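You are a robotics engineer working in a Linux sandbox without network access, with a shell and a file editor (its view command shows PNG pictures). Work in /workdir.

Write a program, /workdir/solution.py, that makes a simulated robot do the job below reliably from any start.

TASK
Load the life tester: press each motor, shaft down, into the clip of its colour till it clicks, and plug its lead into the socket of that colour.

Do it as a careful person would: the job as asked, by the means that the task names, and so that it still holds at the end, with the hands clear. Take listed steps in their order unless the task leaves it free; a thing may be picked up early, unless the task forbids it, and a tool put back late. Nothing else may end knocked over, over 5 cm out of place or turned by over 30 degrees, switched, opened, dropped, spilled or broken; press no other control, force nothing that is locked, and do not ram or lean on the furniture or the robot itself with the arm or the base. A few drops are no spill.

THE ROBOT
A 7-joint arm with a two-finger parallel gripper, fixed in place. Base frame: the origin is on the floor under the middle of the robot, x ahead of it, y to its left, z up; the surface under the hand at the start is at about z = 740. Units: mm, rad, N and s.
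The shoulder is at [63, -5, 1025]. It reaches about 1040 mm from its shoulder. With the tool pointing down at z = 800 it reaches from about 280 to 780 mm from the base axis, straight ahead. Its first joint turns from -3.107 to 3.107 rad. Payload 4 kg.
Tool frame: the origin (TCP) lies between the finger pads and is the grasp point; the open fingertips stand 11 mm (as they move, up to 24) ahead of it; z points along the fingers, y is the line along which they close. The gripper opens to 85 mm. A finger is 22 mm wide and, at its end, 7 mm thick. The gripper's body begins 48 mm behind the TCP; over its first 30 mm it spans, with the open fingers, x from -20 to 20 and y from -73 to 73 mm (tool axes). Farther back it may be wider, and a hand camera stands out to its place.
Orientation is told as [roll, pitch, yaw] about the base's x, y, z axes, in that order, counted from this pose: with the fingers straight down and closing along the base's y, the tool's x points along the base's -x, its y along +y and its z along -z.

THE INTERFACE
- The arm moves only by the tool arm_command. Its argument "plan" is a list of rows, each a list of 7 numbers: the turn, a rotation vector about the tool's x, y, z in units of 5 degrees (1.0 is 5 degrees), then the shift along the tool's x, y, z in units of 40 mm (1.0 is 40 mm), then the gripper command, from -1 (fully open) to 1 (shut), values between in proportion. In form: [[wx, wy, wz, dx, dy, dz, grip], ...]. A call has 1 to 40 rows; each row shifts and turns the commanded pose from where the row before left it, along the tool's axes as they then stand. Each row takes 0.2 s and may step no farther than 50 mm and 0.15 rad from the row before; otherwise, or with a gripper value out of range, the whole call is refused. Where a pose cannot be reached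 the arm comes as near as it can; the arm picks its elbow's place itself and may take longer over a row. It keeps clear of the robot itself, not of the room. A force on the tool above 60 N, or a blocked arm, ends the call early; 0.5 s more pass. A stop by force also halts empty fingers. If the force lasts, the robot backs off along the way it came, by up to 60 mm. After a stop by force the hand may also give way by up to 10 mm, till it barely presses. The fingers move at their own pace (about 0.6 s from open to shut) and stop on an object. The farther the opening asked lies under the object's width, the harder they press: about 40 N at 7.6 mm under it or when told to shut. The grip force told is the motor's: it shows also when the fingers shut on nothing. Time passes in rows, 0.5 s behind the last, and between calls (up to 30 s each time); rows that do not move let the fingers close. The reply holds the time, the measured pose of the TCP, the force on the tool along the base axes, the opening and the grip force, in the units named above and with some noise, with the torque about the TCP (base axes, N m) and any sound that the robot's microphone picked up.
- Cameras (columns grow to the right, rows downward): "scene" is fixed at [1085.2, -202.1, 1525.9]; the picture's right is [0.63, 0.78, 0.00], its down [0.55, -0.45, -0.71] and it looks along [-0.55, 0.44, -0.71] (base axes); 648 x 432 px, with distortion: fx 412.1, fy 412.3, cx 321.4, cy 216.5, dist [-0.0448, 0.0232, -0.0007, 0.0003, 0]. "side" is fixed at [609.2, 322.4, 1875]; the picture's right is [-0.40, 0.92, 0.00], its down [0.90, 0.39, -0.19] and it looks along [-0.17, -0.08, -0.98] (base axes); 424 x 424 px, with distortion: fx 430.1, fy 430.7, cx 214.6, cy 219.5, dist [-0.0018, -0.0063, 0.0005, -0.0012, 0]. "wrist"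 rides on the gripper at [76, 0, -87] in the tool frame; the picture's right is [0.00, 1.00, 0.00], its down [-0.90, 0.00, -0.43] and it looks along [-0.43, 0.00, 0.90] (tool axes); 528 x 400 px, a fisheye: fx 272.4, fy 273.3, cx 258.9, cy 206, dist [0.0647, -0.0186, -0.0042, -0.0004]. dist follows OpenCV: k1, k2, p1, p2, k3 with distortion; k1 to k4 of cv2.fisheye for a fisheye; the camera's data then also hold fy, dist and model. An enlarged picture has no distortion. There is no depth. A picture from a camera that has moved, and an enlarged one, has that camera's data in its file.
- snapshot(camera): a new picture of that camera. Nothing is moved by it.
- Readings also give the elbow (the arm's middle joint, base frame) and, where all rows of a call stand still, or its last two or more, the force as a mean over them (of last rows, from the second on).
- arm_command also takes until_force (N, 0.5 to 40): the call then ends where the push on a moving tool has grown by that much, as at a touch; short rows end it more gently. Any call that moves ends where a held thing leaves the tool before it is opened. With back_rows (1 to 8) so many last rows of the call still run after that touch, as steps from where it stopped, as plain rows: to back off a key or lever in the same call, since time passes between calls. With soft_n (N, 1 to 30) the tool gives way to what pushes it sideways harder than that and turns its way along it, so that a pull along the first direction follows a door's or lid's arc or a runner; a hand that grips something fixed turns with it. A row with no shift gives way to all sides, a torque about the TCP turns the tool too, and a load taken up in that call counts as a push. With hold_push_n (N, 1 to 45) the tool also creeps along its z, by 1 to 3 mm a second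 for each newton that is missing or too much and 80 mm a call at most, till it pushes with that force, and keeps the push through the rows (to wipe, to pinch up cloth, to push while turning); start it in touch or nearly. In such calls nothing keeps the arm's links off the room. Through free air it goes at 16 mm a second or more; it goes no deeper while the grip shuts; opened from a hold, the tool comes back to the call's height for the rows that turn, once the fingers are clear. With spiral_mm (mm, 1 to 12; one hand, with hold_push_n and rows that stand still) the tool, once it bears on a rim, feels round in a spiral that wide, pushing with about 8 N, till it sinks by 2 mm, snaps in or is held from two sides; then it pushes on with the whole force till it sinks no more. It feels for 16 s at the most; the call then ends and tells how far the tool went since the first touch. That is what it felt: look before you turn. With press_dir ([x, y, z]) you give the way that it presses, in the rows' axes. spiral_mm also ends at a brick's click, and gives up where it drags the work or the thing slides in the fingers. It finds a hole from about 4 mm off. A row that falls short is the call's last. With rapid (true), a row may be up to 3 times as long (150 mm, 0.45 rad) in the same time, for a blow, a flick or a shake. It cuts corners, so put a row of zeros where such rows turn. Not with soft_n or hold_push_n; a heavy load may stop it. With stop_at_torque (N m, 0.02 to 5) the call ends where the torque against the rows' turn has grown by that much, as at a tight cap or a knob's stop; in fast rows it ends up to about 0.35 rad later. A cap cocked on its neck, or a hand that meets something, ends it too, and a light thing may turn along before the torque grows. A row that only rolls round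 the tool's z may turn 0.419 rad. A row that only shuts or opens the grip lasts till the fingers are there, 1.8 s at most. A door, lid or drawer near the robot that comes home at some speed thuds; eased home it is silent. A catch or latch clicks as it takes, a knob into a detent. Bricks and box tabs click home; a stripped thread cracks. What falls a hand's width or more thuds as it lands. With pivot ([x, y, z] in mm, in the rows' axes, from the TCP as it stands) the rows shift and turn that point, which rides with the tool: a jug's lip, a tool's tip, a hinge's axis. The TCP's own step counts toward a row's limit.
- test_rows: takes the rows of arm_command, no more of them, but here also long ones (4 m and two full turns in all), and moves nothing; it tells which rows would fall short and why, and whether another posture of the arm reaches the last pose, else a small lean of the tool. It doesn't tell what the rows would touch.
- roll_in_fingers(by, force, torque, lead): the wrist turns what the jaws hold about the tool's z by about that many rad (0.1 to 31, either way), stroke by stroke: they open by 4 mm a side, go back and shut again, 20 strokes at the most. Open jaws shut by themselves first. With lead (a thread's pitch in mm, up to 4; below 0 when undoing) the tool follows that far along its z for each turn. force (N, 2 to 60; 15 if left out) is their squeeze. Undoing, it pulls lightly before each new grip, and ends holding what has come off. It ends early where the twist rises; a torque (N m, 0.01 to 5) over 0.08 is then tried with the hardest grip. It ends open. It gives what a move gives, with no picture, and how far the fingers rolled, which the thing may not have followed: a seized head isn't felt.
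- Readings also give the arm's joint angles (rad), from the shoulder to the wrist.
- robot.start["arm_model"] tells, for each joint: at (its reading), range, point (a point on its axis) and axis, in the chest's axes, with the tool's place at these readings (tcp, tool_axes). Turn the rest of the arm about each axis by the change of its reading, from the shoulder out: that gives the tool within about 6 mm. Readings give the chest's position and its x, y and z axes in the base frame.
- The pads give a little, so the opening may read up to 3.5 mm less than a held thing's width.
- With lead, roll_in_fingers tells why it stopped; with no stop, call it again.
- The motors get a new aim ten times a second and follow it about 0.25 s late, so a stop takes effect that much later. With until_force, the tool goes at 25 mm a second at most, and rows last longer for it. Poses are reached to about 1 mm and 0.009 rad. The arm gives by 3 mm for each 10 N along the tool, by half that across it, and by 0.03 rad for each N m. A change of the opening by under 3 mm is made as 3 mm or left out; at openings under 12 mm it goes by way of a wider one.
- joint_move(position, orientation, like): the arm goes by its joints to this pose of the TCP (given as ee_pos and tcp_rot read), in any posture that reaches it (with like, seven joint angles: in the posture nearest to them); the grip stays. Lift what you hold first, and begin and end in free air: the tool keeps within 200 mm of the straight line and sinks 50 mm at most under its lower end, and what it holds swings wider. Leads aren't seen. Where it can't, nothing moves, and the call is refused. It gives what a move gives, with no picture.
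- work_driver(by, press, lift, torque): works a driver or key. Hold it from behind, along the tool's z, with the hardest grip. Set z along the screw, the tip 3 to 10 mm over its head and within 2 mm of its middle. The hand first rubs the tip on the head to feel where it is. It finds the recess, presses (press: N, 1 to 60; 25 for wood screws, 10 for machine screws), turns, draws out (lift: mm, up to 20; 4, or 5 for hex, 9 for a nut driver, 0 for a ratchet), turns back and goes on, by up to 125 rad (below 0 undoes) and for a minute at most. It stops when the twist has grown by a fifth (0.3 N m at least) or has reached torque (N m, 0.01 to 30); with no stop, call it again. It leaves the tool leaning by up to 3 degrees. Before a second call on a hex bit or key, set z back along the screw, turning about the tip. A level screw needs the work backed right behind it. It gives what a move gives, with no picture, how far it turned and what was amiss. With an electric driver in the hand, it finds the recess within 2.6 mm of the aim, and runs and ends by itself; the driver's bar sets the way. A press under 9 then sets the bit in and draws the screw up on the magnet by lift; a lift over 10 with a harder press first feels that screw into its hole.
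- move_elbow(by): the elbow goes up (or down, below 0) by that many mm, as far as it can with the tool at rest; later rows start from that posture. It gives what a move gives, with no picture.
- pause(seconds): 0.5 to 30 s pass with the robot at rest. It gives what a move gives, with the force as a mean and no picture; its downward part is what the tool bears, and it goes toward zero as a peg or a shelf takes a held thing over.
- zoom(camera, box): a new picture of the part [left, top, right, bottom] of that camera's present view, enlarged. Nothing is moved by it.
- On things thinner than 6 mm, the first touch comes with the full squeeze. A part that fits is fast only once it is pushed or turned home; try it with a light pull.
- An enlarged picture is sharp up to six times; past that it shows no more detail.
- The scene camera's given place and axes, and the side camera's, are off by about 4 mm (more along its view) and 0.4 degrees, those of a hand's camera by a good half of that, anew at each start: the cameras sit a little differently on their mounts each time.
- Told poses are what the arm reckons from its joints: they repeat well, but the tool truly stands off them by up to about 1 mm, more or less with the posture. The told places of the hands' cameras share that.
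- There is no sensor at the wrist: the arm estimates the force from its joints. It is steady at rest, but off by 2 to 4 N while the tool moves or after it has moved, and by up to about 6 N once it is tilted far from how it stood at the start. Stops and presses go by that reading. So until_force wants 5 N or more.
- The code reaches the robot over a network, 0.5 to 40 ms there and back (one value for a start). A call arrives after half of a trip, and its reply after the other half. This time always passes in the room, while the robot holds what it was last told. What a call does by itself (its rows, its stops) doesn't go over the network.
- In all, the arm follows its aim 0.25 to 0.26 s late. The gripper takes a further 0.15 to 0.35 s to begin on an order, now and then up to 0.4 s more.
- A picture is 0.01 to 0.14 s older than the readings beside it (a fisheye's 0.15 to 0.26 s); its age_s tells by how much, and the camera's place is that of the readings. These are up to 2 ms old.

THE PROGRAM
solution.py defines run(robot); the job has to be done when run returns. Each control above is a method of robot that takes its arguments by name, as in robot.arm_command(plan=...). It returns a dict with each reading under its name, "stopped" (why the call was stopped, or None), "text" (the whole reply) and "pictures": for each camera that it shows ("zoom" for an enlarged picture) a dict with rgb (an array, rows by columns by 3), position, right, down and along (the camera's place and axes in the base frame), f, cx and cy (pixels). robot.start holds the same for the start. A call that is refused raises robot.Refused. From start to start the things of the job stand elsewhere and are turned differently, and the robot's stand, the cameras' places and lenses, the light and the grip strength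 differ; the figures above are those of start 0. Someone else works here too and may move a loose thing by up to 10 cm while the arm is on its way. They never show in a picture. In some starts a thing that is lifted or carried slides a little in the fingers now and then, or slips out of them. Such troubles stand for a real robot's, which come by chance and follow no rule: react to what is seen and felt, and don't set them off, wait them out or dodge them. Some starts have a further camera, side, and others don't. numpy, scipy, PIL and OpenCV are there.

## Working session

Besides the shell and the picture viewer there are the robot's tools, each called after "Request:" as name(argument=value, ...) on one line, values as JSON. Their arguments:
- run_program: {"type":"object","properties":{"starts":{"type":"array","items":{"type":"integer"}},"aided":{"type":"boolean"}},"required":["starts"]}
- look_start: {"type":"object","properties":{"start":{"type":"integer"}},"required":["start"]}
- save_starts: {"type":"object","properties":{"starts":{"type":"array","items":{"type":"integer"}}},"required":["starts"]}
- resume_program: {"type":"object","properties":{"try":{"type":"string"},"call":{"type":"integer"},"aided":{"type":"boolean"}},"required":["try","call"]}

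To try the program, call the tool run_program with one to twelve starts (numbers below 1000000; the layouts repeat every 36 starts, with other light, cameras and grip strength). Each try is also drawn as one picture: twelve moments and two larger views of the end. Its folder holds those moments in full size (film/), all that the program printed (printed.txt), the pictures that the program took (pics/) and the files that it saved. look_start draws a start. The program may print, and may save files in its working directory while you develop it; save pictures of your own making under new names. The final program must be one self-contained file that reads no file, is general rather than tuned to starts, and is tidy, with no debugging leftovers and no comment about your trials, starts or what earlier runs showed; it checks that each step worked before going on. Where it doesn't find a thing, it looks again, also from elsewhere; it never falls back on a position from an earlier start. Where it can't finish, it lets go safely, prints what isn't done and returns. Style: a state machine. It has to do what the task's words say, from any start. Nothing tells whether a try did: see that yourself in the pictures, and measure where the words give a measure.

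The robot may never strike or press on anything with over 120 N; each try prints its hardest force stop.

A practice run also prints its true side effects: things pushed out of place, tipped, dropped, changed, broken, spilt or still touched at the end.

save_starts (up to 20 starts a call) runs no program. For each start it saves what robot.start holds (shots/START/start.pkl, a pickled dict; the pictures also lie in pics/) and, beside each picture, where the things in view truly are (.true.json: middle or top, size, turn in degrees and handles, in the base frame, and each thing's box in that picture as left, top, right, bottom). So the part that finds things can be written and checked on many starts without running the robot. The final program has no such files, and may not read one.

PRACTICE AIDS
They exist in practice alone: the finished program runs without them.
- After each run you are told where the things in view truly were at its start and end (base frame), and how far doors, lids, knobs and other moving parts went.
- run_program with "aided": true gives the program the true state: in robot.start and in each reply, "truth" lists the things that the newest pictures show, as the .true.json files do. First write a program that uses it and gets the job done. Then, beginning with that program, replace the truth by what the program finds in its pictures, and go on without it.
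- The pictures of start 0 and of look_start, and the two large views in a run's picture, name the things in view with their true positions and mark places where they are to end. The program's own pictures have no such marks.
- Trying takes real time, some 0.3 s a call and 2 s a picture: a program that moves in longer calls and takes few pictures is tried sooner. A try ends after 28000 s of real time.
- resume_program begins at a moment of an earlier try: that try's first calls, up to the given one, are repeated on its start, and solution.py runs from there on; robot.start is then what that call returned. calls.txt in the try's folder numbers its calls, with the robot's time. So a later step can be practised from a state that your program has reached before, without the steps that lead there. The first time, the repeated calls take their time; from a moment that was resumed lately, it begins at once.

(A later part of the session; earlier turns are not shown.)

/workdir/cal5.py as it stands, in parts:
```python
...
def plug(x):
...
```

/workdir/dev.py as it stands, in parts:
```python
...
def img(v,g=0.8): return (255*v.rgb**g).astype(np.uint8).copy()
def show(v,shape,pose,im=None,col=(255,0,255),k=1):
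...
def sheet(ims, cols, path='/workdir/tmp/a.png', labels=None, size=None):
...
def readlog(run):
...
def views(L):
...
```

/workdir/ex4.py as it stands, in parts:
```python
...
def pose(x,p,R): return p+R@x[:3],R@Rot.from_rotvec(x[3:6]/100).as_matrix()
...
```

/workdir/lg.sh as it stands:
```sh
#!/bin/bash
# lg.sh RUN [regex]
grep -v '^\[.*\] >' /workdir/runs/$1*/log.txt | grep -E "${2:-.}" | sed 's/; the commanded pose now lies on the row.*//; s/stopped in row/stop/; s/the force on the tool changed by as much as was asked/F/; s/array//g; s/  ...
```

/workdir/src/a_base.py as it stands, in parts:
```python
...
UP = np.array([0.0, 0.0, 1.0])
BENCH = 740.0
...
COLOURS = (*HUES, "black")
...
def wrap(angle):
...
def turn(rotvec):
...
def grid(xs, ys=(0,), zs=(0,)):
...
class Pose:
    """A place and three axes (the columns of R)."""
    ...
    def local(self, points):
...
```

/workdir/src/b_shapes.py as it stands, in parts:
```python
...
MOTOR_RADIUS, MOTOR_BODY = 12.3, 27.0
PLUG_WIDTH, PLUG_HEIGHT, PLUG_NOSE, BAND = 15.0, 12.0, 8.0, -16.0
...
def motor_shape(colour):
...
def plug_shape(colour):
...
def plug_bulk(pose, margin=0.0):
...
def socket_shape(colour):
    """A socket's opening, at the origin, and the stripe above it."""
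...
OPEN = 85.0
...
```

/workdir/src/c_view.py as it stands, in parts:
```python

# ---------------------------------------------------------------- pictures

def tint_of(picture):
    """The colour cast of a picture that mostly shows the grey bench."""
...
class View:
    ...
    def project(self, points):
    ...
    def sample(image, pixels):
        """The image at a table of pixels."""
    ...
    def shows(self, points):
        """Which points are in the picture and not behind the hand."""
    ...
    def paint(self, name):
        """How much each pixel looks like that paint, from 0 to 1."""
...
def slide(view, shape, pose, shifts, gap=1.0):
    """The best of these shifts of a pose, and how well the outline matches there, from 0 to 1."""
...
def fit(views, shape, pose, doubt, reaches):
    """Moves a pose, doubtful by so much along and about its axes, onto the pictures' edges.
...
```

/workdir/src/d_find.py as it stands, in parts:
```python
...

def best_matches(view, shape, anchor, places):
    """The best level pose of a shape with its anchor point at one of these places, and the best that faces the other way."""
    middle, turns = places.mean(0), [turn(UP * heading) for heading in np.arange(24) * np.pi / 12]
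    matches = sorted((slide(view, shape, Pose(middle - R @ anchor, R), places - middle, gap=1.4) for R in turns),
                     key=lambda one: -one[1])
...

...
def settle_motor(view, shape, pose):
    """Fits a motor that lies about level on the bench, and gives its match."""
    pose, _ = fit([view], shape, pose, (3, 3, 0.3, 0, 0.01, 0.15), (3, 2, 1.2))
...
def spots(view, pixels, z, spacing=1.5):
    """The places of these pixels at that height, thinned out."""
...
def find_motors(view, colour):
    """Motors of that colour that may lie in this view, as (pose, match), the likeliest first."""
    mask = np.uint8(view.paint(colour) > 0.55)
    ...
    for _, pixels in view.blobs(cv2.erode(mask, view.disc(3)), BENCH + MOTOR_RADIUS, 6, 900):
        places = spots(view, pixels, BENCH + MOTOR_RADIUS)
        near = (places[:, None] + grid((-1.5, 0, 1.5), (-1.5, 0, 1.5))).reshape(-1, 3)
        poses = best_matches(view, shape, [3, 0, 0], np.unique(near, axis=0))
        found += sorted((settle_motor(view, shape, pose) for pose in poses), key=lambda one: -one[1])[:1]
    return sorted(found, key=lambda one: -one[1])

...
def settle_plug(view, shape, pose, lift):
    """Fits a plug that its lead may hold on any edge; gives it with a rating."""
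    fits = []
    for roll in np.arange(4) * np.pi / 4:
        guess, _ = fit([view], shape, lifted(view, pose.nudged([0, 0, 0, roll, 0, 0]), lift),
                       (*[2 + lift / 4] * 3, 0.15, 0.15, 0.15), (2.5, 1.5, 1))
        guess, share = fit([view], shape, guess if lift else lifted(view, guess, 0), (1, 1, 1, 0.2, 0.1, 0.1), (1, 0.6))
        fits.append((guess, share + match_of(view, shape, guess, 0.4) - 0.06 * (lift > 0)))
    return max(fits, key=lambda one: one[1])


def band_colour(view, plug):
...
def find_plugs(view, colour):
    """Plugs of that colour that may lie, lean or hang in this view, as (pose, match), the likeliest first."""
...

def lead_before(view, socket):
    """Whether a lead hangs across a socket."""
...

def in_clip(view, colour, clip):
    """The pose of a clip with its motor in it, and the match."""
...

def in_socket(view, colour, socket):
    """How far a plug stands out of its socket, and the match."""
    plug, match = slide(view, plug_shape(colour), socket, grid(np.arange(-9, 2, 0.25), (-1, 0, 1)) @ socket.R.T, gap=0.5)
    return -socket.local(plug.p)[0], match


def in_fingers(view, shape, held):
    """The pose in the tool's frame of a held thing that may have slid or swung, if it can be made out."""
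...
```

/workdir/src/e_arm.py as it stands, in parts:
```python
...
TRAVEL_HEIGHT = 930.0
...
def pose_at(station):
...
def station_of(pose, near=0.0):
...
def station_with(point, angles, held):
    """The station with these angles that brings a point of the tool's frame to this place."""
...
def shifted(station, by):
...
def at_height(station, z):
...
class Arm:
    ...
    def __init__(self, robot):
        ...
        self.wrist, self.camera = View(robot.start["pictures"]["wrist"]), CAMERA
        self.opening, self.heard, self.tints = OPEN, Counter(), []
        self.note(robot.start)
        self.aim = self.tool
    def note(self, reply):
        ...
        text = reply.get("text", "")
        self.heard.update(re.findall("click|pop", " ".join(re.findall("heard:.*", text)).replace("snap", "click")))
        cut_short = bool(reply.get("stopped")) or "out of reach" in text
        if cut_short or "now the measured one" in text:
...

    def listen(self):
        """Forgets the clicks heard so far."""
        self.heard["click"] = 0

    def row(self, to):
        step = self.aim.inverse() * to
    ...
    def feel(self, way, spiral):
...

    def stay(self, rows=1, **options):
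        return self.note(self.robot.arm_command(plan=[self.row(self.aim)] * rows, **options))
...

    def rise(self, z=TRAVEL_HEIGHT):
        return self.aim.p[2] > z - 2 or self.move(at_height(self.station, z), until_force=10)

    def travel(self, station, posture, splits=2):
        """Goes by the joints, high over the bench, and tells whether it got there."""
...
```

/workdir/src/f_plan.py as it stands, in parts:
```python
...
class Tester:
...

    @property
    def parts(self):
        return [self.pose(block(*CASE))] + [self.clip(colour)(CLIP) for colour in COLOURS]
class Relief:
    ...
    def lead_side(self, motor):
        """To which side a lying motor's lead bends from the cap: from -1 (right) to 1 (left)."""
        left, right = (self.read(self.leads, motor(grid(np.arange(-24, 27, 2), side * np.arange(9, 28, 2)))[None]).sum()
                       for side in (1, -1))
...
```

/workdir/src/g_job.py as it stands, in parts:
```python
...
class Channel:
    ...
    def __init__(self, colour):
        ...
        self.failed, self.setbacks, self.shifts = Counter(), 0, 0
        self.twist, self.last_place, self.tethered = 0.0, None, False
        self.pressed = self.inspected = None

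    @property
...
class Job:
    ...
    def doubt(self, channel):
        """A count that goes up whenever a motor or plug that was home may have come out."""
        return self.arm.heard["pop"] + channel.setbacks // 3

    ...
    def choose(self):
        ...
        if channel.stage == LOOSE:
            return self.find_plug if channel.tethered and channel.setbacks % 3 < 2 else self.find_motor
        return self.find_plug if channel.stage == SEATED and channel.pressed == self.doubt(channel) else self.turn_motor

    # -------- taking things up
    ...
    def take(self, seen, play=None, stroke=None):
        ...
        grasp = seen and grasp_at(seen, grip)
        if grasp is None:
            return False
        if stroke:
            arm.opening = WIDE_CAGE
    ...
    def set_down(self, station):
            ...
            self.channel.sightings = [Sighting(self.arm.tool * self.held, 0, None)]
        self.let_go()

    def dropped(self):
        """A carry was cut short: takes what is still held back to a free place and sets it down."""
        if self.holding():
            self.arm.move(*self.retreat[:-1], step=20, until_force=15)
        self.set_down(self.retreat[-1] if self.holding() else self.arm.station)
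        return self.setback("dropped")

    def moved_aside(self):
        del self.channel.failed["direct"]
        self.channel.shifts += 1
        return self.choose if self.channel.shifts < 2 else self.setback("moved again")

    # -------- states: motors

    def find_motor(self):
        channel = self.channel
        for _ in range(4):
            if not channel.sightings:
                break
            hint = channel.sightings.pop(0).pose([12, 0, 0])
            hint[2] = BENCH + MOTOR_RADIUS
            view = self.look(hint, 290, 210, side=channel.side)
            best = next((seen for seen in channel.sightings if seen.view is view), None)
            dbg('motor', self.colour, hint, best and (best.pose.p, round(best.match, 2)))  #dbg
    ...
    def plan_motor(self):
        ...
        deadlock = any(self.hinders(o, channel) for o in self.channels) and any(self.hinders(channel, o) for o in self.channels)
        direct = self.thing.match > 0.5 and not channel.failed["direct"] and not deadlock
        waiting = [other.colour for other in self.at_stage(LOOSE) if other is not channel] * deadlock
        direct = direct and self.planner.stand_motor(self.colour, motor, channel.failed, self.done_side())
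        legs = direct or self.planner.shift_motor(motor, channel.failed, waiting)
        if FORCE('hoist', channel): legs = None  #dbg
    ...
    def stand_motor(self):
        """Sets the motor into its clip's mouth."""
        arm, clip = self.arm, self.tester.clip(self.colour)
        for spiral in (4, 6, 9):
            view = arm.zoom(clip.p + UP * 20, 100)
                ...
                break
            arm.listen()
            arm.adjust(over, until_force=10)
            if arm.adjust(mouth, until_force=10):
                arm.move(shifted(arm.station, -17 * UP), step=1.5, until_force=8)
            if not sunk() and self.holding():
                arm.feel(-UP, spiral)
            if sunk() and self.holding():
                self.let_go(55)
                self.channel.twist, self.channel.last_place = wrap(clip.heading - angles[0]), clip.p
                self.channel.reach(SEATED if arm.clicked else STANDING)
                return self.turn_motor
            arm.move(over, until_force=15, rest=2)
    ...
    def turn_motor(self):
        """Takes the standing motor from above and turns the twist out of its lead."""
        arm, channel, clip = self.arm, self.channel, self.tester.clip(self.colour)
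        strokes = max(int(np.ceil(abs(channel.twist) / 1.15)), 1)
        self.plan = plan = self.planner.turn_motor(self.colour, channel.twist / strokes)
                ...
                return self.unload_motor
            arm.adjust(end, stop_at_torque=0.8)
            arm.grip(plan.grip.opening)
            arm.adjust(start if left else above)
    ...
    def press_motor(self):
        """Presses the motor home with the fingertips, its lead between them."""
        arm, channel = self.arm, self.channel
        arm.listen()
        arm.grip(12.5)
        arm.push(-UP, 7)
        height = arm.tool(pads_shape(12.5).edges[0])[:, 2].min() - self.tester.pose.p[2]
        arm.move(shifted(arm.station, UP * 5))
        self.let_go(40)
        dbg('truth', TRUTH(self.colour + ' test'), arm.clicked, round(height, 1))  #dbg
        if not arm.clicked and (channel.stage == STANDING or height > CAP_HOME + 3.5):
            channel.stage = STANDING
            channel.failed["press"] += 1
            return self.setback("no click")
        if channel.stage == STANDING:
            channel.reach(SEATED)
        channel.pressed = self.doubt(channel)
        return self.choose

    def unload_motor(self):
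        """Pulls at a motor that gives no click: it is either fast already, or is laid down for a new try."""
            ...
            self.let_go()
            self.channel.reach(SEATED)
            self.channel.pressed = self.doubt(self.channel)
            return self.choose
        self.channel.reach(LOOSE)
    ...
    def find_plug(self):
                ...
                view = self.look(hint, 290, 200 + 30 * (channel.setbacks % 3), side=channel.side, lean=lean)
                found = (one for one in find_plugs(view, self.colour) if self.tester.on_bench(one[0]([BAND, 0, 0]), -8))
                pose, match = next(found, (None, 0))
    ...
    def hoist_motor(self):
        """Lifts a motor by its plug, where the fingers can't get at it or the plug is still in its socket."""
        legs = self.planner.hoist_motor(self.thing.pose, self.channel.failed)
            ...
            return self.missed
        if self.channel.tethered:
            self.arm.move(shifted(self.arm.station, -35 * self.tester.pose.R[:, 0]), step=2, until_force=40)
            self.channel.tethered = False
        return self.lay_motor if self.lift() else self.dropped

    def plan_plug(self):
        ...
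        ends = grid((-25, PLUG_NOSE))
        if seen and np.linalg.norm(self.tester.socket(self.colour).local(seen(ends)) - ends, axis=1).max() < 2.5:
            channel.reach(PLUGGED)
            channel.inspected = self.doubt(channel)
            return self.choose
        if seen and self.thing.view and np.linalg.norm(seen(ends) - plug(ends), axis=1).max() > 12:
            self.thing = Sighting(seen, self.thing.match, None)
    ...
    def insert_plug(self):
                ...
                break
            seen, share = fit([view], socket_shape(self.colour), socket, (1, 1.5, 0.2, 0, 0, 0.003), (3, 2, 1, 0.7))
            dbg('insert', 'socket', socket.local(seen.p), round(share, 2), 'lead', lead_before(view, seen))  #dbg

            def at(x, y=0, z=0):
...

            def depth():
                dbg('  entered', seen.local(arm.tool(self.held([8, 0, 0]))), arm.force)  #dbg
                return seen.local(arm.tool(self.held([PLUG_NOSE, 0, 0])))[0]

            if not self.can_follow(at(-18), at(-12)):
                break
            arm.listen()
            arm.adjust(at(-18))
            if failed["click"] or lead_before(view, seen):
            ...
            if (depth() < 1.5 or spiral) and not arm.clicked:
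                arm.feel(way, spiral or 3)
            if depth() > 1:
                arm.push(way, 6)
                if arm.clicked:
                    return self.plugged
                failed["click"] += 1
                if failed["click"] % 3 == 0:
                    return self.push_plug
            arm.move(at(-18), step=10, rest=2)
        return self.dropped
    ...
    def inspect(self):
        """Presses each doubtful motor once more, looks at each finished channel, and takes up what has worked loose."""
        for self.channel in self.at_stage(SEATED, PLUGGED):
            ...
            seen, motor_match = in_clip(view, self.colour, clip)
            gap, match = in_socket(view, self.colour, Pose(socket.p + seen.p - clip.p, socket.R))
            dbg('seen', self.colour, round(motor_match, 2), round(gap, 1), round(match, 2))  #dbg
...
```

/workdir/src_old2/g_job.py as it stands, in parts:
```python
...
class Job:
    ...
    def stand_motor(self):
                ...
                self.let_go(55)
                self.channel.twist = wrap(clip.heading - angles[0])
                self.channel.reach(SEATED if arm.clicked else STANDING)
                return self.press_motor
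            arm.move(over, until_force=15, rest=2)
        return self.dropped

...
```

View /workdir/tmp/a.png

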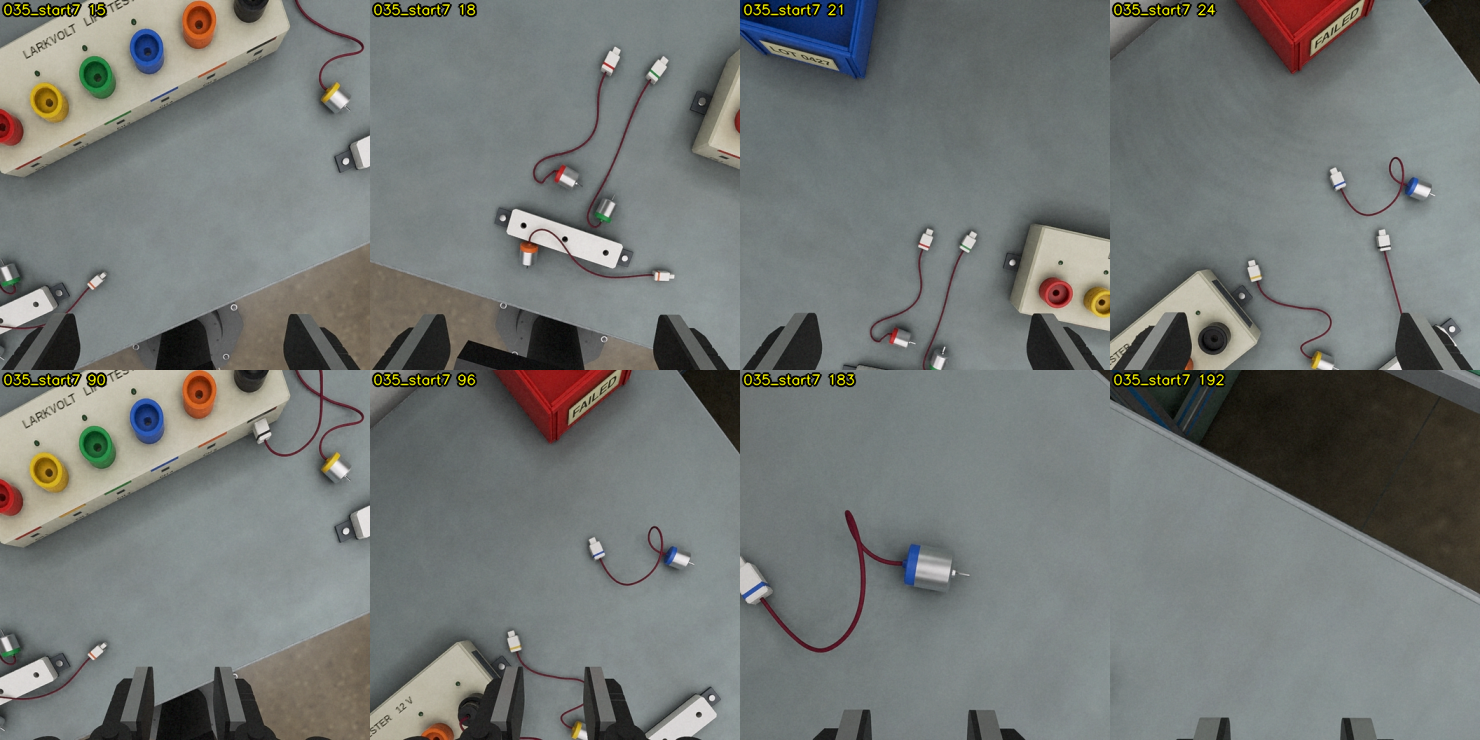

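```bash
cd /workdir && ./lg.sh 035_start7 'motor orange|plan orange' | head -5; python - <<'E'
exec(open('dev.py').read())
L=readlog('035_start7'); V={v.k:v for v in views(L)}
ims=[]
tints=[tint_of(L[k][2]['pictures']['zoom']) for k in sorted(V)[:12]]; print(np.array(tints).round(2)[:6].tolist())
for k in sorted(V):
    v=V[k]
    if k<260 and v.shows(np.array([[354,156,754.]])).all():
        f=find_motors(v,'orange'); print(k,[(p.p.round(),round(m,2)) for p,m in f][:3])
        u=v.project(np.array([354,156,754.])).astype(int); im=img(v)
        if f: im=show(v,motor_shape('orange'),f[0][0],im)
        c=lambda a: cv2.resize(cv2.getRectSubPix(a,(140,140),tuple(map(float,u))),(300,300))
        ims+= [c(im), c(np.uint8(255*v.paint('orange'))[...,None].repeat(3,2))]
sheet(ims[:10],4)
E
sed -n 94,125p src/c_view.py
```

```text
[510] motor orange [358.8 158.9 752.3] (([369.5, 159.2, 752.6]), 0.42)
[510] plan orange 5 0.8 [38. 33. 6. 3.1 0. -0.4] turn 0.0 lean -2.96
[528] motor orange [477.7 231.1 752.3] (([452.6, 241.9, 752.8]), 0.69)
[528] plan orange 5 0.0 [38. 16. 8.8 0. 0. 0.7] turn 0.0 lean 2.17
[570] plan orange 7 0.9 [27. -5. 3.2 3.1 0. 0. ] turn -2.8 lean 0.0
[[0.95, 1.02, 1.02], [0.96, 1.02, 1.02], [0.96, 1.02, 1.02], [0.95, 1.02, 1.02], [0.96, 1.02, 1.02], [0.95, 1.02, 1.02]]
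18 [(array([362., 159., 752.]), 0.23)]
105 [(array([373., 161., 752.]), 0.23)]
153 [(array([366., 162., 752.]), 0.32)]
159 [(array([374., 160., 752.]), 0.23)]
    def whiteness(self):
        """Rises by about 1 from any other paint to white, in the shade too."""
        return np.log(self.smooth.min(2) + 0.03) / 0.35

    def paint(self, name):
        """How much each pixel looks like that paint, from 0 to 1."""
        if name not in self.maps:
            hue, saturation, value = self.hsv
            if name in HUES or name == "lead":
                middle, below, above, pale = HUES.get(name, LEAD_HUE)
                off = (hue - middle + 180) % 360 - 180
                like = ramp(off / np.where(off < 0, -below, above), 1.4, 0.6)
                like *= ramp(saturation, pale, pale + 0.28) * ramp(value, 0.05, 0.12)
            elif name == "black":
                like = ramp(value / self.grey, 0.75, 0.25) * ramp(saturation * value, 0.13, 0.06)
            else:
                like = ramp(value - self.grey, 0.08, 0.22) * ramp(saturation, 0.3, 0.15)
            self.maps[name] = like.astype(np.float32)
        return self.maps[name]

    def disc(self, size, z=BENCH):
        """A round brush of that many mm."""
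        pixels = 2 * int(size * self.scale(self.at_height(self.size / 2, z)) / 2) + 1
        return cv2.getStructuringElement(cv2.MORPH_ELLIPSE, (pixels, pixels))

    def blobs(self, mask, z, least, most):
        """Middles and pixels of the mask's patches whose areas at that height lie between these."""
        count, labels, stats, middles = cv2.connectedComponentsWithStats(np.uint8((mask > 0) & (self.hand_mask == 0)))
        places = self.at_height(middles, z)
        areas = stats[:, 4] * (np.linalg.norm(places - self.pose.p, axis=1) / self.focal[0]) ** 2
        return [(places[k], np.argwhere(labels == k)[:, ::-1]) for k in range(1, count) if least < areas[k] < most]
```

View /workdir/tmp/a.png

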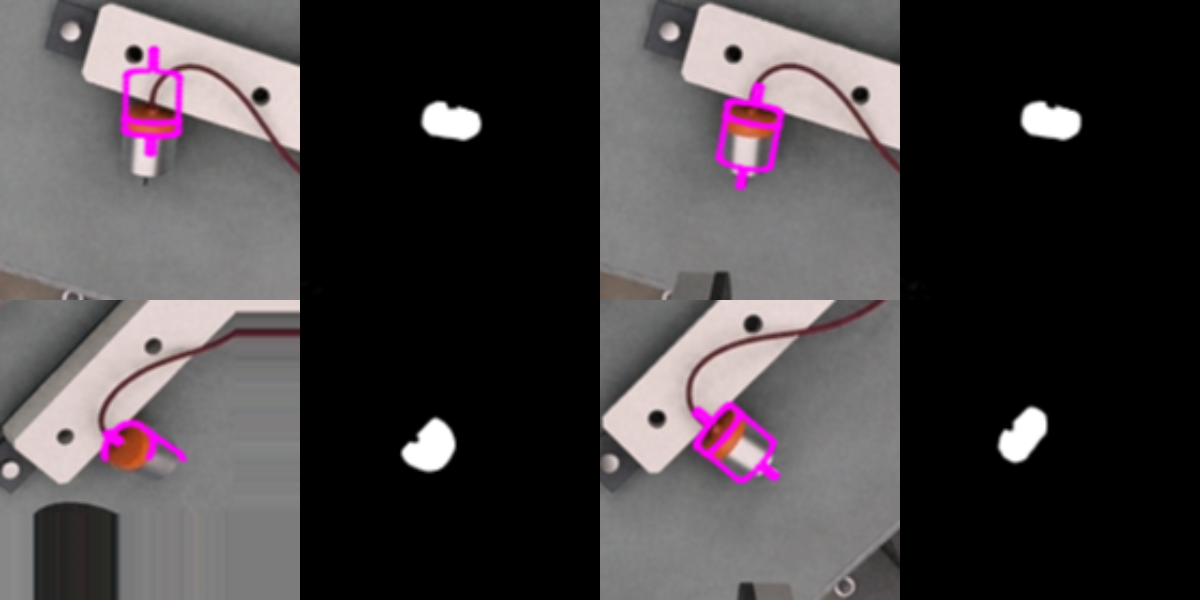

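```bash
cd /workdir && cp -r src src_old5 && python - <<'E'
import re
def sub(path, old, new, n=1):
    s=open(path).read(); assert s.count(old)==n, (path, old, s.count(old)); open(path,'w').write(s.replace(old,new))
d='src/d_find.py'
sub(d,'''def best_matches(view, shape, anchor, places):
    """The best level pose of a shape with its anchor point at one of these places, and the best that faces the other way."""
    middle, turns = places.mean(0), [turn(UP * heading) for heading in np.arange(24) * np.pi / 12]
''','''def best_matches(view, shape, anchor, places, pitch):
    """The best pose of a shape with its anchor point at one of these places, and the best that faces the other way."""
    middle, turns = places.mean(0), Rot.from_euler("ZY", grid(np.arange(24) * np.pi / 12, [pitch])[:, :2]).as_matrix()
''')
sub(d,'''    """Fits a motor that lies about level on the bench, and gives its match."""''','''    """Fits a motor on the bench from a pose of about the right height and pitch, and gives its match."""''')
sub(d,'''        places = spots(view, pixels, BENCH + MOTOR_RADIUS)
        near = (places[:, None] + grid((-1.5, 0, 1.5), (-1.5, 0, 1.5))).reshape(-1, 3)
        poses = best_matches(view, shape, [3, 0, 0], np.unique(near, axis=0))
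        found += sorted((settle_motor(view, shape, pose) for pose in poses), key=lambda one: -one[1])[:1]
''','''        fits = []
        for pitch in (0, 0.3, 0.6):
            places = spots(view, pixels, BENCH + MOTOR_RADIUS * np.cos(pitch) + 23 * np.sin(pitch))
            near = np.unique((places[:, None] + grid((-1.5, 0, 1.5), (-1.5, 0, 1.5))).reshape(-1, 3), axis=0)
            fits += [settle_motor(view, shape, pose) for pose in best_matches(view, shape, [3, 0, 0], near, pitch)]
            if any(match > 0.5 for _, match in fits):
                break
        found += sorted(fits, key=lambda one: -one[1])[:1]
''')
sub(d,'''    """Motors of that colour that may lie in this view, as''','''    """Motors of that colour that may lie or lean in this view, as''')
E
cat > t23.py <<'E'
exec(open('/workdir/dev.py').read())
new=find_motors
exec(open('/workdir/src_old5/d_find.py').read(),old:=dict(globals()))
t=[0,0]
for run in sys.argv[1:]:
    L=readlog(run); V=[v for v in views(L) if 10<v.k<26]
    truth={t['name'].split()[0]:np.array(t['centre']) for t in L[0][2]['truth'] if 'test motor' in t['name']}
    for col in COLOURS:
        s=[]
        for i,f in enumerate((old['find_motors'],new)):
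            t0=time.time(); F=sorted([x for v in V for x in f(v,col)],key=lambda x:-x[1]); t[i]+=time.time()-t0
            F=[(p,m) for p,m in F if m>0.27]
            s.append(' '.join(f"{m:.2f}{'' if col not in truth else '+' if np.linalg.norm(p([13,0,0])[:2]-truth[col][:2])<15 else '?'}"+(f"p{-p.R[2,0]:.1f}" if abs(p.R[2,0])>0.15 else '') for p,m in F[:5]))
        if s[0]!=s[1]: print(run,col,' => '.join(s))
print(t)
E
python t23.py 035_start7 035_start11 035_start8
```

```text
Traceback (most recent call last):
  File "/workdir/t23.py", line 11, in <module>
    t0=time.time(); F=sorted([x for v in V for x in f(v,col)],key=lambda x:-x[1]); t[i]+=time.time()-t0
                                                    ~^^^^^^^
  File "/workdir/src/d_find.py", line 83, in find_motors
    fits += [settle_motor(view, shape, pose) for pose in best_matches(view, shape, [3, 0, 0], near, pitch)]
                                                         ~~~~~~~~~~~~^^^^^^^^^^^^^^^^^^^^^^^^^^^^^^^^^^^^^
  File "/workdir/src/d_find.py", line 47, in best_matches
    reverse = next(one for one in matches if one[0].R[:, 0] @ matches[0][0].R[:, 0] < -0.5)
StopIteration
```

```bash
cd /workdir && sed -i 's|    reverse = next(one for one in matches if one\[0\].R\[:, 0\] @ matches\[0\]\[0\].R\[:, 0\] < -0.5)|    reverse = next(one for one in matches if abs(wrap(one[0].heading - matches[0][0].heading)) > 2.1)|' src/d_find.py && python t23.py 035_start7 035_start11 035_start8
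```

```text
035_start7 red 0.54+ 0.48+ 0.43? => 0.54?p0.3 0.54+ 0.48+
035_start7 orange  => 0.44+p0.3 0.43?p0.3 0.31?p0.3
035_start7 yellow 0.57+ 0.56+ 0.41+ => 0.57+ 0.56+ 0.50+p0.3 0.32?p0.3 0.32?p0.3
035_start7 green 0.58+ 0.55+ => 0.58+ 0.55+ 0.29+p0.6
035_start7 black 0.45 => 0.45 0.32p0.6 0.31p0.6
035_start11 red 0.54+ 0.45+ => 0.54+ 0.45+ 0.30?p0.6
035_start11 orange 0.58+ 0.41? 0.36+ 0.33? => 0.58+ 0.43+p0.3 0.41? 0.33?p0.3 0.29?p0.3
035_start11 yellow 0.58+ 0.36? => 0.58+ 0.36? 0.30?p0.3
035_start11 black 0.34 0.30 0.30 0.29 => 0.34 0.31p0.3 0.30 0.29
035_start8 red 0.55+ 0.54+ => 0.55+ 0.54+ 0.32?p0.6
035_start8 orange 0.50+ 0.43+ 0.28? => 0.50+ 0.43+ 0.40?p0.6 0.36?p0.3 0.34?p0.3
035_start8 yellow 0.59+ 0.56+ 0.42? 0.38+ => 0.59+ 0.56+ 0.52+p0.3 0.42? 0.33?p0.3
035_start8 green 0.53+ 0.50+ 0.47+ 0.28? => 0.53+ 0.50+ 0.49+p0.3 0.32?p0.6
035_start8 black 0.57 0.41 0.31 => 0.57 0.41 0.33p0.3 0.27p0.6
[16.41907787322998, 40.51944327354431]
```

```bash
cd /workdir && cat > t24.py <<'E'
exec(open('/workdir/dev.py').read())
ims=[];labs=[]
for run in sys.argv[1:]:
    L=readlog(run); V=[v for v in views(L) if 10<v.k<26]
    truth={t['name'].split()[0]:np.array(t['centre']) for t in L[0][2]['truth'] if 'test motor' in t['name']}
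    for col in COLOURS[:5]:
        for v in V:
            for p,m in find_motors(v,col):
                if m>0.35 and np.linalg.norm(p([13,0,0])[:2]-truth[col][:2])>15:
                    u=v.project(p([10,0,0])); im=img(v)
                    ims.append(cv2.resize(cv2.getRectSubPix(im,(120,120),tuple(map(float,u))),(240,240))); labs.append(f'{run[4:]} {v.k} {col} {m:.2f}')
sheet(ims,6,labels=labs)
E
python t24.py 035_start7 035_start11 035_start8; sed -n 140,205p src/c_view.py
```

```text
def seen_outline(view, shape, pose):
    """The shape's outline as far as this view shows it."""
    outline = shape.outline(pose.local(view.pose.p))
    keep = view.shows(pose(outline[0])) if len(outline[0]) else []
    return [part[keep] for part in outline]


def slide(view, shape, pose, shifts, gap=1.0):
    """The best of these shifts of a pose, and how well the outline matches there, from 0 to 1."""
    points, across, a, b = seen_outline(view, shape, pose)
    if len(points) < 20:
        return pose, 0.0
    sides = (view.project(pose(points + side * across)[:, None] + shifts) for side in (gap, -gap))
    scores = contrast(view, *sides, a, b).mean(0)
    return Pose(pose.p + shifts[scores.argmax()], pose.R), float(scores.max())


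def find_edges(view, shape, pose, reach):
    """For points of the outline: the nearest fitting edge in the picture, and the way across it."""
    points, across, a, b = seen_outline(view, shape, pose)
    if not len(points):
        return points, np.zeros((0, 2)), np.zeros((0, 2)), np.zeros(0, bool)
    pixels = view.project(pose(points))
    normals = unit(view.project(pose(points + 0.2 * across)) - pixels)
    scale = view.scale(pose.p)
    span, gap = max(reach * scale, 1.5), max(0.6 * scale, 2.0)
    steps = np.arange(-span - 1.5, span + 1.6, 0.5)
    line, normal = pixels[:, None] + normals[:, None] * steps[:, None], normals[:, None]
    step = np.linalg.norm(view.sample(view.lab, line + normal) - view.sample(view.lab, line - normal), axis=2)
    step *= ramp(contrast(view, line + gap * normal, line - gap * normal, a, b), -0.1, 0.3)
    peak = (step * np.exp(-0.5 * (steps / span) ** 2))[:, 3:-3].argmax(1) + 3
    near = peak[:, None] + np.arange(-3, 4)
    strength = np.take_along_axis(step, near, 1)
    weights = np.maximum(strength - 0.5 * strength.max(1, keepdims=True), 1e-9)
    offset = (weights * steps[near]).sum(1) / weights.sum(1)
    return points, pixels + normals * offset[:, None], normals, strength[:, 3] > 2.5


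def fit(views, shape, pose, doubt, reaches):
    """Moves a pose, doubtful by so much along and about its axes, onto the pictures' edges.

    Also gives the share of the outline that lies on an edge in the end.
    """
    doubt, x, share = np.array(doubt, float), np.zeros(6), 0.0
    for reach in reaches:
        seen = [(view, *find_edges(view, shape, pose.nudged(x * doubt), reach)) for view in views]
        found = np.concatenate([part[-1] for part in seen])
        if found.sum() < 10:
            return pose, 0.0
        scale = np.concatenate([np.full(len(points), view.scale(pose.p)) for view, points, *_ in seen])

        def misses(y):
            at = pose.nudged(y * doubt)
            return np.concatenate([((view.project(at(points)) - edges) * normals).sum(1)
                                   for view, points, edges, normals, _ in seen])

        miss, move = misses(x), np.zeros(6)
        slopes = np.stack([(misses(x + 0.01 * e) - miss) / 0.01 for e in np.eye(6)], 1)
        for _ in range(8):
            weights = 0.3 * found / (1 + ((miss + slopes @ move) / np.maximum(0.5, reach * scale / 3)) ** 2)
            move = -np.linalg.solve(slopes.T @ (slopes * weights[:, None]) + np.eye(6), slopes.T @ (miss * weights) + x)
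        x = x + move
        share = np.mean(found & (np.abs(misses(x)) < np.maximum(1.0, 0.3 * scale)))
    return pose.nudged(x * doubt), float(share)
```

View /workdir/tmp/a.png

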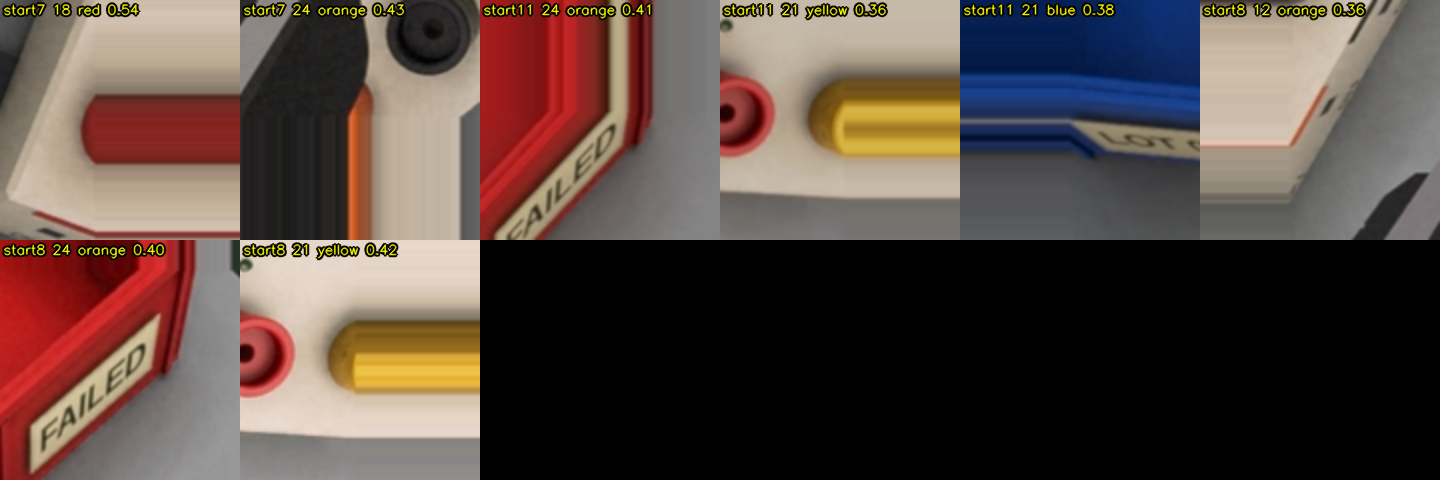

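```bash
cd /workdir && grep -n "heard: pop" runs/035_start10/log.txt | cut -c1-80; awk -F'[][]' '$2>=617 && $2<=735' runs/035_start10/log.txt | sed 's/array//g; s/  */ /g; s/; the commanded pose now lies.*//' | cut -c1-110 | grep -v '>' | grep -E "hover|width|SETB|heard|plan " | head -30; python - <<'E'
exec(open('dev.py').read())
L=readlog('035_start10')
for k in range(596,735):
    if L[k][0]=='zoom': print(k,[t['centre'] for t in L[k][2]['truth'] if t['name'].startswith('orange-')],end='; ')
E
```

```text
505:[724]   ! heard: pop
[620] plan orange 7 1.4 [27. -5. 3.2 3.1 0. -0.2] turn -0.1 lean 0.0
[623] hover [ 0.5 9.7 14.2] 766.7 pitch -0.05 roll -0.01 0.63
[623] plan orange 7 0.9 [27. -5. 3.2 3.1 0. 0. ] turn -0.0 lean 0.0
[627] hover [-2.9 -0.5 -3.9] 762.6 pitch 0.27 roll -0.01 0.71
[630] width 15.2
[635] SETBACK orange dropped 26.8
[642] plan orange 6 3.4 [ 27. -10. 3. 0. 0. 0.4] turn -3.2 lean 0.0
[645] hover [24.9 -3.4 10.2] 759.7 pitch -0.77 roll 0.15 0.46
[645] SETBACK orange no way to take the plug 26.8
[652] width 24.4 [-1.4 0.9 1.2]
[677] plan orange 7 1.5 [27. -5. 3.2 3.1 0. -0.2] turn -0.0 lean 0.0
[680] hover [-1.2 -0.6 4.3] 764.3 pitch 0.11 roll -0.0 0.84
[683] width 15.2
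[688] SETBACK orange dropped 26.8
[695] plan orange 7 0.3 [27. -5. 3.2 3.1 0. 0. ] turn -0.0 lean 0.0
[698] hover [-6.8 40.4 55.7] 825.3 pitch -0.65 roll 1.08 0.5
[698] plan orange 7 0.1 [27. -5. 3.2 3.1 0. 0. ] turn 0.0 lean 0.0
[702] hover [-37.7 -13.2 -11.6] 787.8 pitch 0.1 roll 1.57 0.97
[705] width 0.0
[706] SETBACK orange missed 26.8
[713] plan orange 7 1.5 [27. -5. 3.2 3.1 0. -0.4] turn -0.0 lean 0.0
[716] hover [ 0.4 16.2 3.5] 766.2 pitch -0.01 roll 0.0 0.83
[716] plan orange 7 1.2 [27. -5. 3.2 3.1 0. -0.2] turn -0.0 lean 0.0
[720] hover [-0.4 -0.1 -1. ] 765.2 pitch 0.03 roll -0.0 0.87
[723] width 15.2
[724] ! heard: pop
[733] ! heard: snap
596 [[668.0, 253.0, 766.0]]; 599 [[668.0, 253.0, 766.0]]; 602 [[668.0, 253.0, 766.0]]; 605 [[668.0, 253.0, 766.0]]; 608 [[668.0, 253.0, 766.0]]; 611 [[668.0, 253.0, 766.0]]; 614 [[668.0, 253.0, 766.0]]; 617 [[668.0, 253.0, 766.0]]; 620 [[668.0, 253.0, 766.0]]; 623 [[668.0, 253.0, 766.0]]; 627 [[668.0, 253.0, 766.0]]; 639 [[667.0, 252.0, 766.0]]; 642 [[667.0, 252.0, 766.0]]; 645 [[667.0, 252.0, 766.0]]; 649 [[667.0, 252.0, 766.0]]; 674 [[667.0, 252.0, 766.0]]; 677 [[667.0, 252.0, 766.0]]; 680 [[667.0, 252.0, 766.0]]; 692 [[666.0, 251.0, 766.0]]; 695 [[666.0, 251.0, 766.0]]; 698 [[666.0, 251.0, 766.0]]; 702 [[666.0, 251.0, 766.0]]; 710 [[666.0, 251.0, 766.0]]; 713 [[666.0, 251.0, 766.0]]; 716 [[666.0, 251.0, 766.0]]; 720 [[666.0, 251.0, 766.0]]; 727 [[656.0, 241.0, 768.0]]; 730 [[660.0, 246.0, 767.0]]; 
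```

```bash
cd /workdir && cat > ed.py <<'E'
def sub(path, old, new, n=1):
    path='/workdir/src/'+path
    s=open(path).read(); assert s.count(old)==n, (path, old, s.count(old)); open(path,'w').write(s.replace(old,new))
def between(path, a, b, new):
    path='/workdir/src/'+path
    s=open(path).read(); assert s.count(a)==1, (a, s.count(a)); i=s.index(a); j=s.index(b,i); open(path,'w').write(s[:i]+new+s[j:])
E
python - <<'E'
exec(open('ed.py').read())
d,e,f,g='d_find.py','e_arm.py','f_plan.py','g_job.py'
sub(d,'''            fits += [settle_motor(view, shape, pose) for pose in best_matches(view, shape, [3, 0, 0], near, pitch)]
''','''            settled = (settle_motor(view, shape, pose) for pose in best_matches(view, shape, [3, 0, 0], near, pitch))
            fits += [(pose, match - 0.12 * pitch) for pose, match in settled]
''')
between(d,'def lead_before(','def in_clip(','''def lead_over(view, points):
    """How many of these points a lead covers in the picture."""
    return (view.sample(view.paint("lead"), view.project(points[None])) > 0.55).sum()


def lead_before(view, socket):
    return lead_over(view, socket(grid([-2], np.arange(-9, 9.1), np.arange(-7, 7.1)))) > 8


def lead_under(view, motor):
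    return lead_over(view, motor(grid(MOTOR_BODY + np.arange(1, 14), np.arange(-9, 9.1)))) > 1


''')
between(d,'def in_socket(','def in_fingers(','''def in_socket(view, colour, socket):
    """The pose of a plug that sticks in its socket, and the match."""
    return slide(view, plug_shape(colour), socket, grid(np.arange(-9, 2, 0.25), np.arange(-2, 2.1)) @ socket.R.T, gap=0.5)


''')
sub(e,'''        self.opening, self.heard, self.tints = OPEN, Counter(), []
''','''        self.opening, self.clicked, self.pops, self.tints = OPEN, False, 0, []
''')
sub(e,'''        self.heard.update(re.findall("click|pop", " ".join(re.findall("heard:.*", text)).replace("snap", "click")))
''','''        for sound in re.findall("click|snap|pop", " ".join(re.findall("heard:.*", text))):
            self.clicked = sound != "pop"
            self.pops += sound == "pop"
''')
between(e,'''    @property
    def clicked(self):''','    def row(','''    def listen(self):
        """Forgets the last click, as a pop after it does."""
        self.clicked = False

''')
sub(e,'''    def stay(self, rows=1''','''    def holds_fast(self):
        """Pulls lightly upward at what is held, and tells whether it stays."""
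        start, height, pops = self.station, self.tool.p[2], self.pops
        self.move(shifted(start, UP * 4.5), step=1.5, rest=2)
        fast = self.tool.p[2] - height < 3 and self.pops == pops
        dbg('  pull', round(self.tool.p[2] - height, 1), self.force, fast)  #dbg
        self.move(start, step=1.5, until_force=10)
        self.pops = pops
        return fast

    def stay(self, rows=1''')
between(e,'    def rise(','    def travel(','''    def rise(self):
        """Goes straight up, or with the hand coming upright if that fails."""
        tries = (at_height(self.station, TRAVEL_HEIGHT) * [1, 1, 1, 1, lean, lean] for lean in (1, 0, 0))
        return self.aim.p[2] > TRAVEL_HEIGHT - 2 or any(self.move(station, until_force=10) for station in tries)

''')
sub(f,'np.arange(-24, 27, 2), side * np.arange(9, 28, 2)','np.arange(-34, 27, 2), side * np.arange(9, 28, 2)')

sub(g,'''        self.twist, self.last_place, self.tethered = 0.0, None, False
        self.pressed = self.inspected = None
''','''        self.twist, self.other_side, self.last_place = 0.0, 0, None
        self.tethered = self.pushed_again = False
        self.pressed = self.inspected = None
''')
sub(g,'self.arm.heard["pop"] + channel.setbacks // 3','self.arm.pops + channel.setbacks // 3')
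sub(g,'''            return self.find_plug if channel.tethered and channel.setbacks % 3 < 2 else self.find_motor
        return self.find_plug if channel.stage == SEATED and channel.pressed == self.doubt(channel) else self.turn_motor
''','''            return self.retake_plug if channel.tethered else self.find_motor
        if channel.stage == STANDING or channel.pressed != self.doubt(channel):
            return self.turn_motor
        return self.retake_plug if channel.tethered else self.find_plug
''')
sub(g,'''        if grasp is None:
            return False
''','''        if grasp is None or steps_between(self.plan.path[1], station_of(pose_at(grasp), self.plan.path[1][3]), 25, 0.6) > 1:
            return False
''')
sub(g,'''        direct = self.thing.match > 0.5 and not channel.failed["direct"] and not deadlock
''','''        direct = self.thing.match > 0.5 and abs(motor.R[2, 0]) < 0.2 and not channel.failed["direct"] and not deadlock
''')
sub(g,'channel.failed, self.done_side())\n        legs','channel.failed, self.done_side() + 2 * channel.other_side)\n        legs')
sub(g,'''        arm, clip = self.arm, self.tester.clip(self.colour)
        for spiral in (4, 6, 9):''','''        arm, channel, clip = self.arm, self.channel, self.tester.clip(self.colour)
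        for spiral in (4, 6, 9):''')
sub(g,'''            arm.listen()
            arm.adjust(over, until_force=10)
''','''            channel.twist = wrap(clip.heading - angles[0])
            channel.other_side = -np.sign(channel.twist)
            arm.listen()
            arm.adjust(over, until_force=10)
''')
sub(g,'''            if not sunk() and self.holding():
                arm.feel(-UP, spiral)
''','''            if not sunk() and lead_under(view, view.tool * self.held) and channel.failed["lead"] < 2:
                channel.failed["lead"] += 1
                dbg('LEAD UNDER')  #dbg
                break
            if not sunk() and self.holding():
                arm.feel(-UP, spiral)
''')
sub(g,'''                self.channel.twist, self.channel.last_place = wrap(clip.heading - angles[0]), clip.p
                self.channel.reach(SEATED if arm.clicked else STANDING)
''','''                channel.last_place = clip.p
                channel.reach(SEATED if arm.clicked else STANDING)
''')
sub(g,'''            arm.adjust(end, stop_at_torque=0.8)
''','''            if channel.stage > STANDING and not arm.holds_fast():
                channel.reach(STANDING)
            arm.adjust(end, stop_at_torque=0.8)
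''')
between(g,'''        arm, channel = self.arm, self.channel
        arm.listen()
        arm.grip(12.5)''','    def unload_motor(','''        arm, channel = self.arm, self.channel
        channel.pressed = self.doubt(channel)
        arm.listen()
        arm.grip(12.5)
        arm.push(-UP, 7)
        arm.move(shifted(arm.station, UP * 5))
        self.let_go(40)
        dbg('truth', TRUTH(self.colour + ' test'), arm.clicked)  #dbg
        if channel.stage == STANDING:
            if not arm.clicked:
                channel.failed["press"] += 1
                return self.setback("no click")
            channel.reach(PLUGGED if channel.tethered else SEATED)
        return self.choose

''')
sub(g,'''            self.channel.reach(SEATED)
            self.channel.pressed = self.doubt(self.channel)
''','''            self.channel.reach(PLUGGED if self.channel.tethered else SEATED)
            self.channel.pressed = self.doubt(self.channel)
''')
sub(g,'''                found = (one for one in find_plugs(''','''                if in_socket(view, self.colour, self.tester.socket(self.colour))[1] > 0.5:
                    return self.retake_plug
                found = (one for one in find_plugs(''')
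sub(g,'''"""Lifts a motor by its plug, where the fingers can't get at it or the plug is still in its socket."""''','''"""Lifts a motor by its plug, where the fingers can't get at it."""''')
sub(g,'''        if self.channel.tethered:
            self.arm.move(shifted(self.arm.station, -35 * self.tester.pose.R[:, 0]), step=2, until_force=40)
            self.channel.tethered = False
''','')
between(g,'''        if seen and np.linalg.norm(self.tester.socket(''','        if seen and self.thing.view','')
between(g,'''            def depth():''','''            if not self.can_follow(at(-18)''','''            def depth():
                dbg('  entered', seen.local(arm.tool(nose)), arm.force)  #dbg
                return seen.local(arm.tool(nose))[0]

            def straighten():
                arm.move(station_with(arm.tool(nose), at(0)[3:], nose), angle=0.03, rest=1)

''')
sub(g,'''            seen, share = fit([view], socket_shape(self.colour), socket, (1, 1.5, 0.2, 0, 0, 0.003), (3, 2, 1, 0.7))
''','''            seen, share = fit([view], socket_shape(self.colour), socket, (1, 1.5, 0.2, 0, 0, 0.003), (3, 2, 1, 0.7))
            nose = self.held([PLUG_NOSE, 0, 0])
''')
sub(g,'''                arm.feel(way, spiral or 3)
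            if depth() > 1:
                arm.push(way, 6)
                if arm.clicked:
''','''                arm.feel(way, spiral or 3)
                straighten()
            if depth() > 1:
                arm.push(way, 6)
                if not arm.clicked:
                    straighten()
                    arm.push(way, 6)
                if arm.clicked:
''')
sub(g,'''        self.let_go()
        return self.setback("no click")

    def plugged(self):
        self.let_go()
        dbg('truth', TRUTH(self.colour + '-'), self.arm.heard)  #dbg
''','''        self.let_go()
        return self.setback("no click")

    def retake_plug(self):
        """Grips a plug in its socket: to push it home once more, or to draw it out if that failed or its motor is loose."""
        arm, channel, socket = self.arm, self.channel, self.tester.socket(self.colour)
        self.thing, channel.tethered = Sighting(socket, 0.9, None), False
        self.make_room(plug_bulk(socket, 12))
        self.plan = self.planner.shift_plug(self.colour, socket, channel.failed)
        if not self.plan:
            return self.setback("no way to take the plug")
        if not self.take(self.hover(in_socket)):
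            return self.missed
        channel.pushed_again = channel.stage == SEATED and not channel.pushed_again
        if channel.pushed_again:
            arm.listen()
            arm.push(socket.R[:, 0], 6)
            return self.plugged
        arm.move(shifted(arm.station, -35 * socket.R[:, 0]), step=2, until_force=40)
        return self.shift_plug

    def plugged(self):
        self.let_go()
        dbg('truth', TRUTH(self.colour + '-'), self.arm.pops)  #dbg
''')
between(g,'''            gap, match = in_socket(''','''        channel.inspected = self.doubt(channel)
        return self.turn''','''            plug, match = in_socket(view, self.colour, Pose(socket.p + seen.p - clip.p, socket.R))
            gap = (socket.p + seen.p - clip.p - plug.p) @ socket.R[:, 0]
            dbg('seen', self.colour, round(motor_match, 2), round(gap, 1), round(match, 2))  #dbg
            if FORCE('gap', channel): gap = 3; channel.reach(SEATED); return self.setback("plug out")  #dbg
            if FORCE('gap2', channel): gap = 3; channel.reach(SEATED); return self.setback("plug out")  #dbg
            if FORCE('pull', channel): motor_match = 0  #dbg
            if match > 0.35 and gap < (4 if channel.pushed_again else 2):
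                break
        else:
            channel.reach(SEATED)
            return self.setback("plug out")
''')
sub(g,'''"""Presses each doubtful motor once more, looks''','''"""Tries each doubtful motor once more, looks''')
E
sed -n '/def plan_motor/,/def lift/p' src/g_job.py; cat build.sh
```

```text
    def plan_motor(self):
        channel, motor = self.channel, self.thing.pose
        self.make_room(motor_bulk(motor, 1.5))
        deadlock = any(self.hinders(o, channel) for o in self.channels) and any(self.hinders(channel, o) for o in self.channels)
        direct = self.thing.match > 0.5 and abs(motor.R[2, 0]) < 0.2 and not channel.failed["direct"] and not deadlock
        waiting = [other.colour for other in self.at_stage(LOOSE) if other is not channel] * deadlock
        direct = direct and self.planner.stand_motor(self.colour, motor, channel.failed, self.done_side() + 2 * channel.other_side)
        legs = direct or self.planner.shift_motor(motor, channel.failed, waiting)
        if FORCE('hoist', channel): legs = None  #dbg
        channel.failed["grasp"] += 1
        if not legs or channel.failed["grasp"] % 4 == 0:
            return self.find_plug
        self.plan, self.onward = legs
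        if not self.take(self.hover(refind_motor), 1.2 if direct else None):
            return self.missed
        del channel.failed["grasp"]
        return (self.carry_motor if direct else self.lay_motor) if self.lift() else self.dropped

    def lift(self):
#!/bin/bash
# build.sh dev [FORCING dict] | final
cd /workdir
if [ "$1" = final ]; then cat src/[a-y]_*.py | grep -v '#dbg$' > solution.py; else cat src/[a-z]_*.py > solution.py; [ -n "$2" ] && echo "FORCING=$2" >> solution.py; fi
python -m py_compile solution.py && wc -l solution.py
```

```bash
cd /workdir && python - <<'E'
exec(open('ed.py').read())
g='g_job.py'
sub(g,'Sighting(socket, 0.9, None)','Sighting(socket, 0.75, None)')
sub(g,'''        channel.pressed = self.doubt(channel)
        arm.listen()
''','''        channel.pressed = self.doubt(channel)
        if FORCE('nopress', channel): self.let_go(40); channel.reach(SEATED); return self.choose  #dbg
        arm.listen()
''')
E
./build.sh dev "{'gap':('red','green'),'gap2':('green',),'pull':('blue','black','yellow'),'nopress':('yellow',)}"
```

```text
1927 solution.py
```

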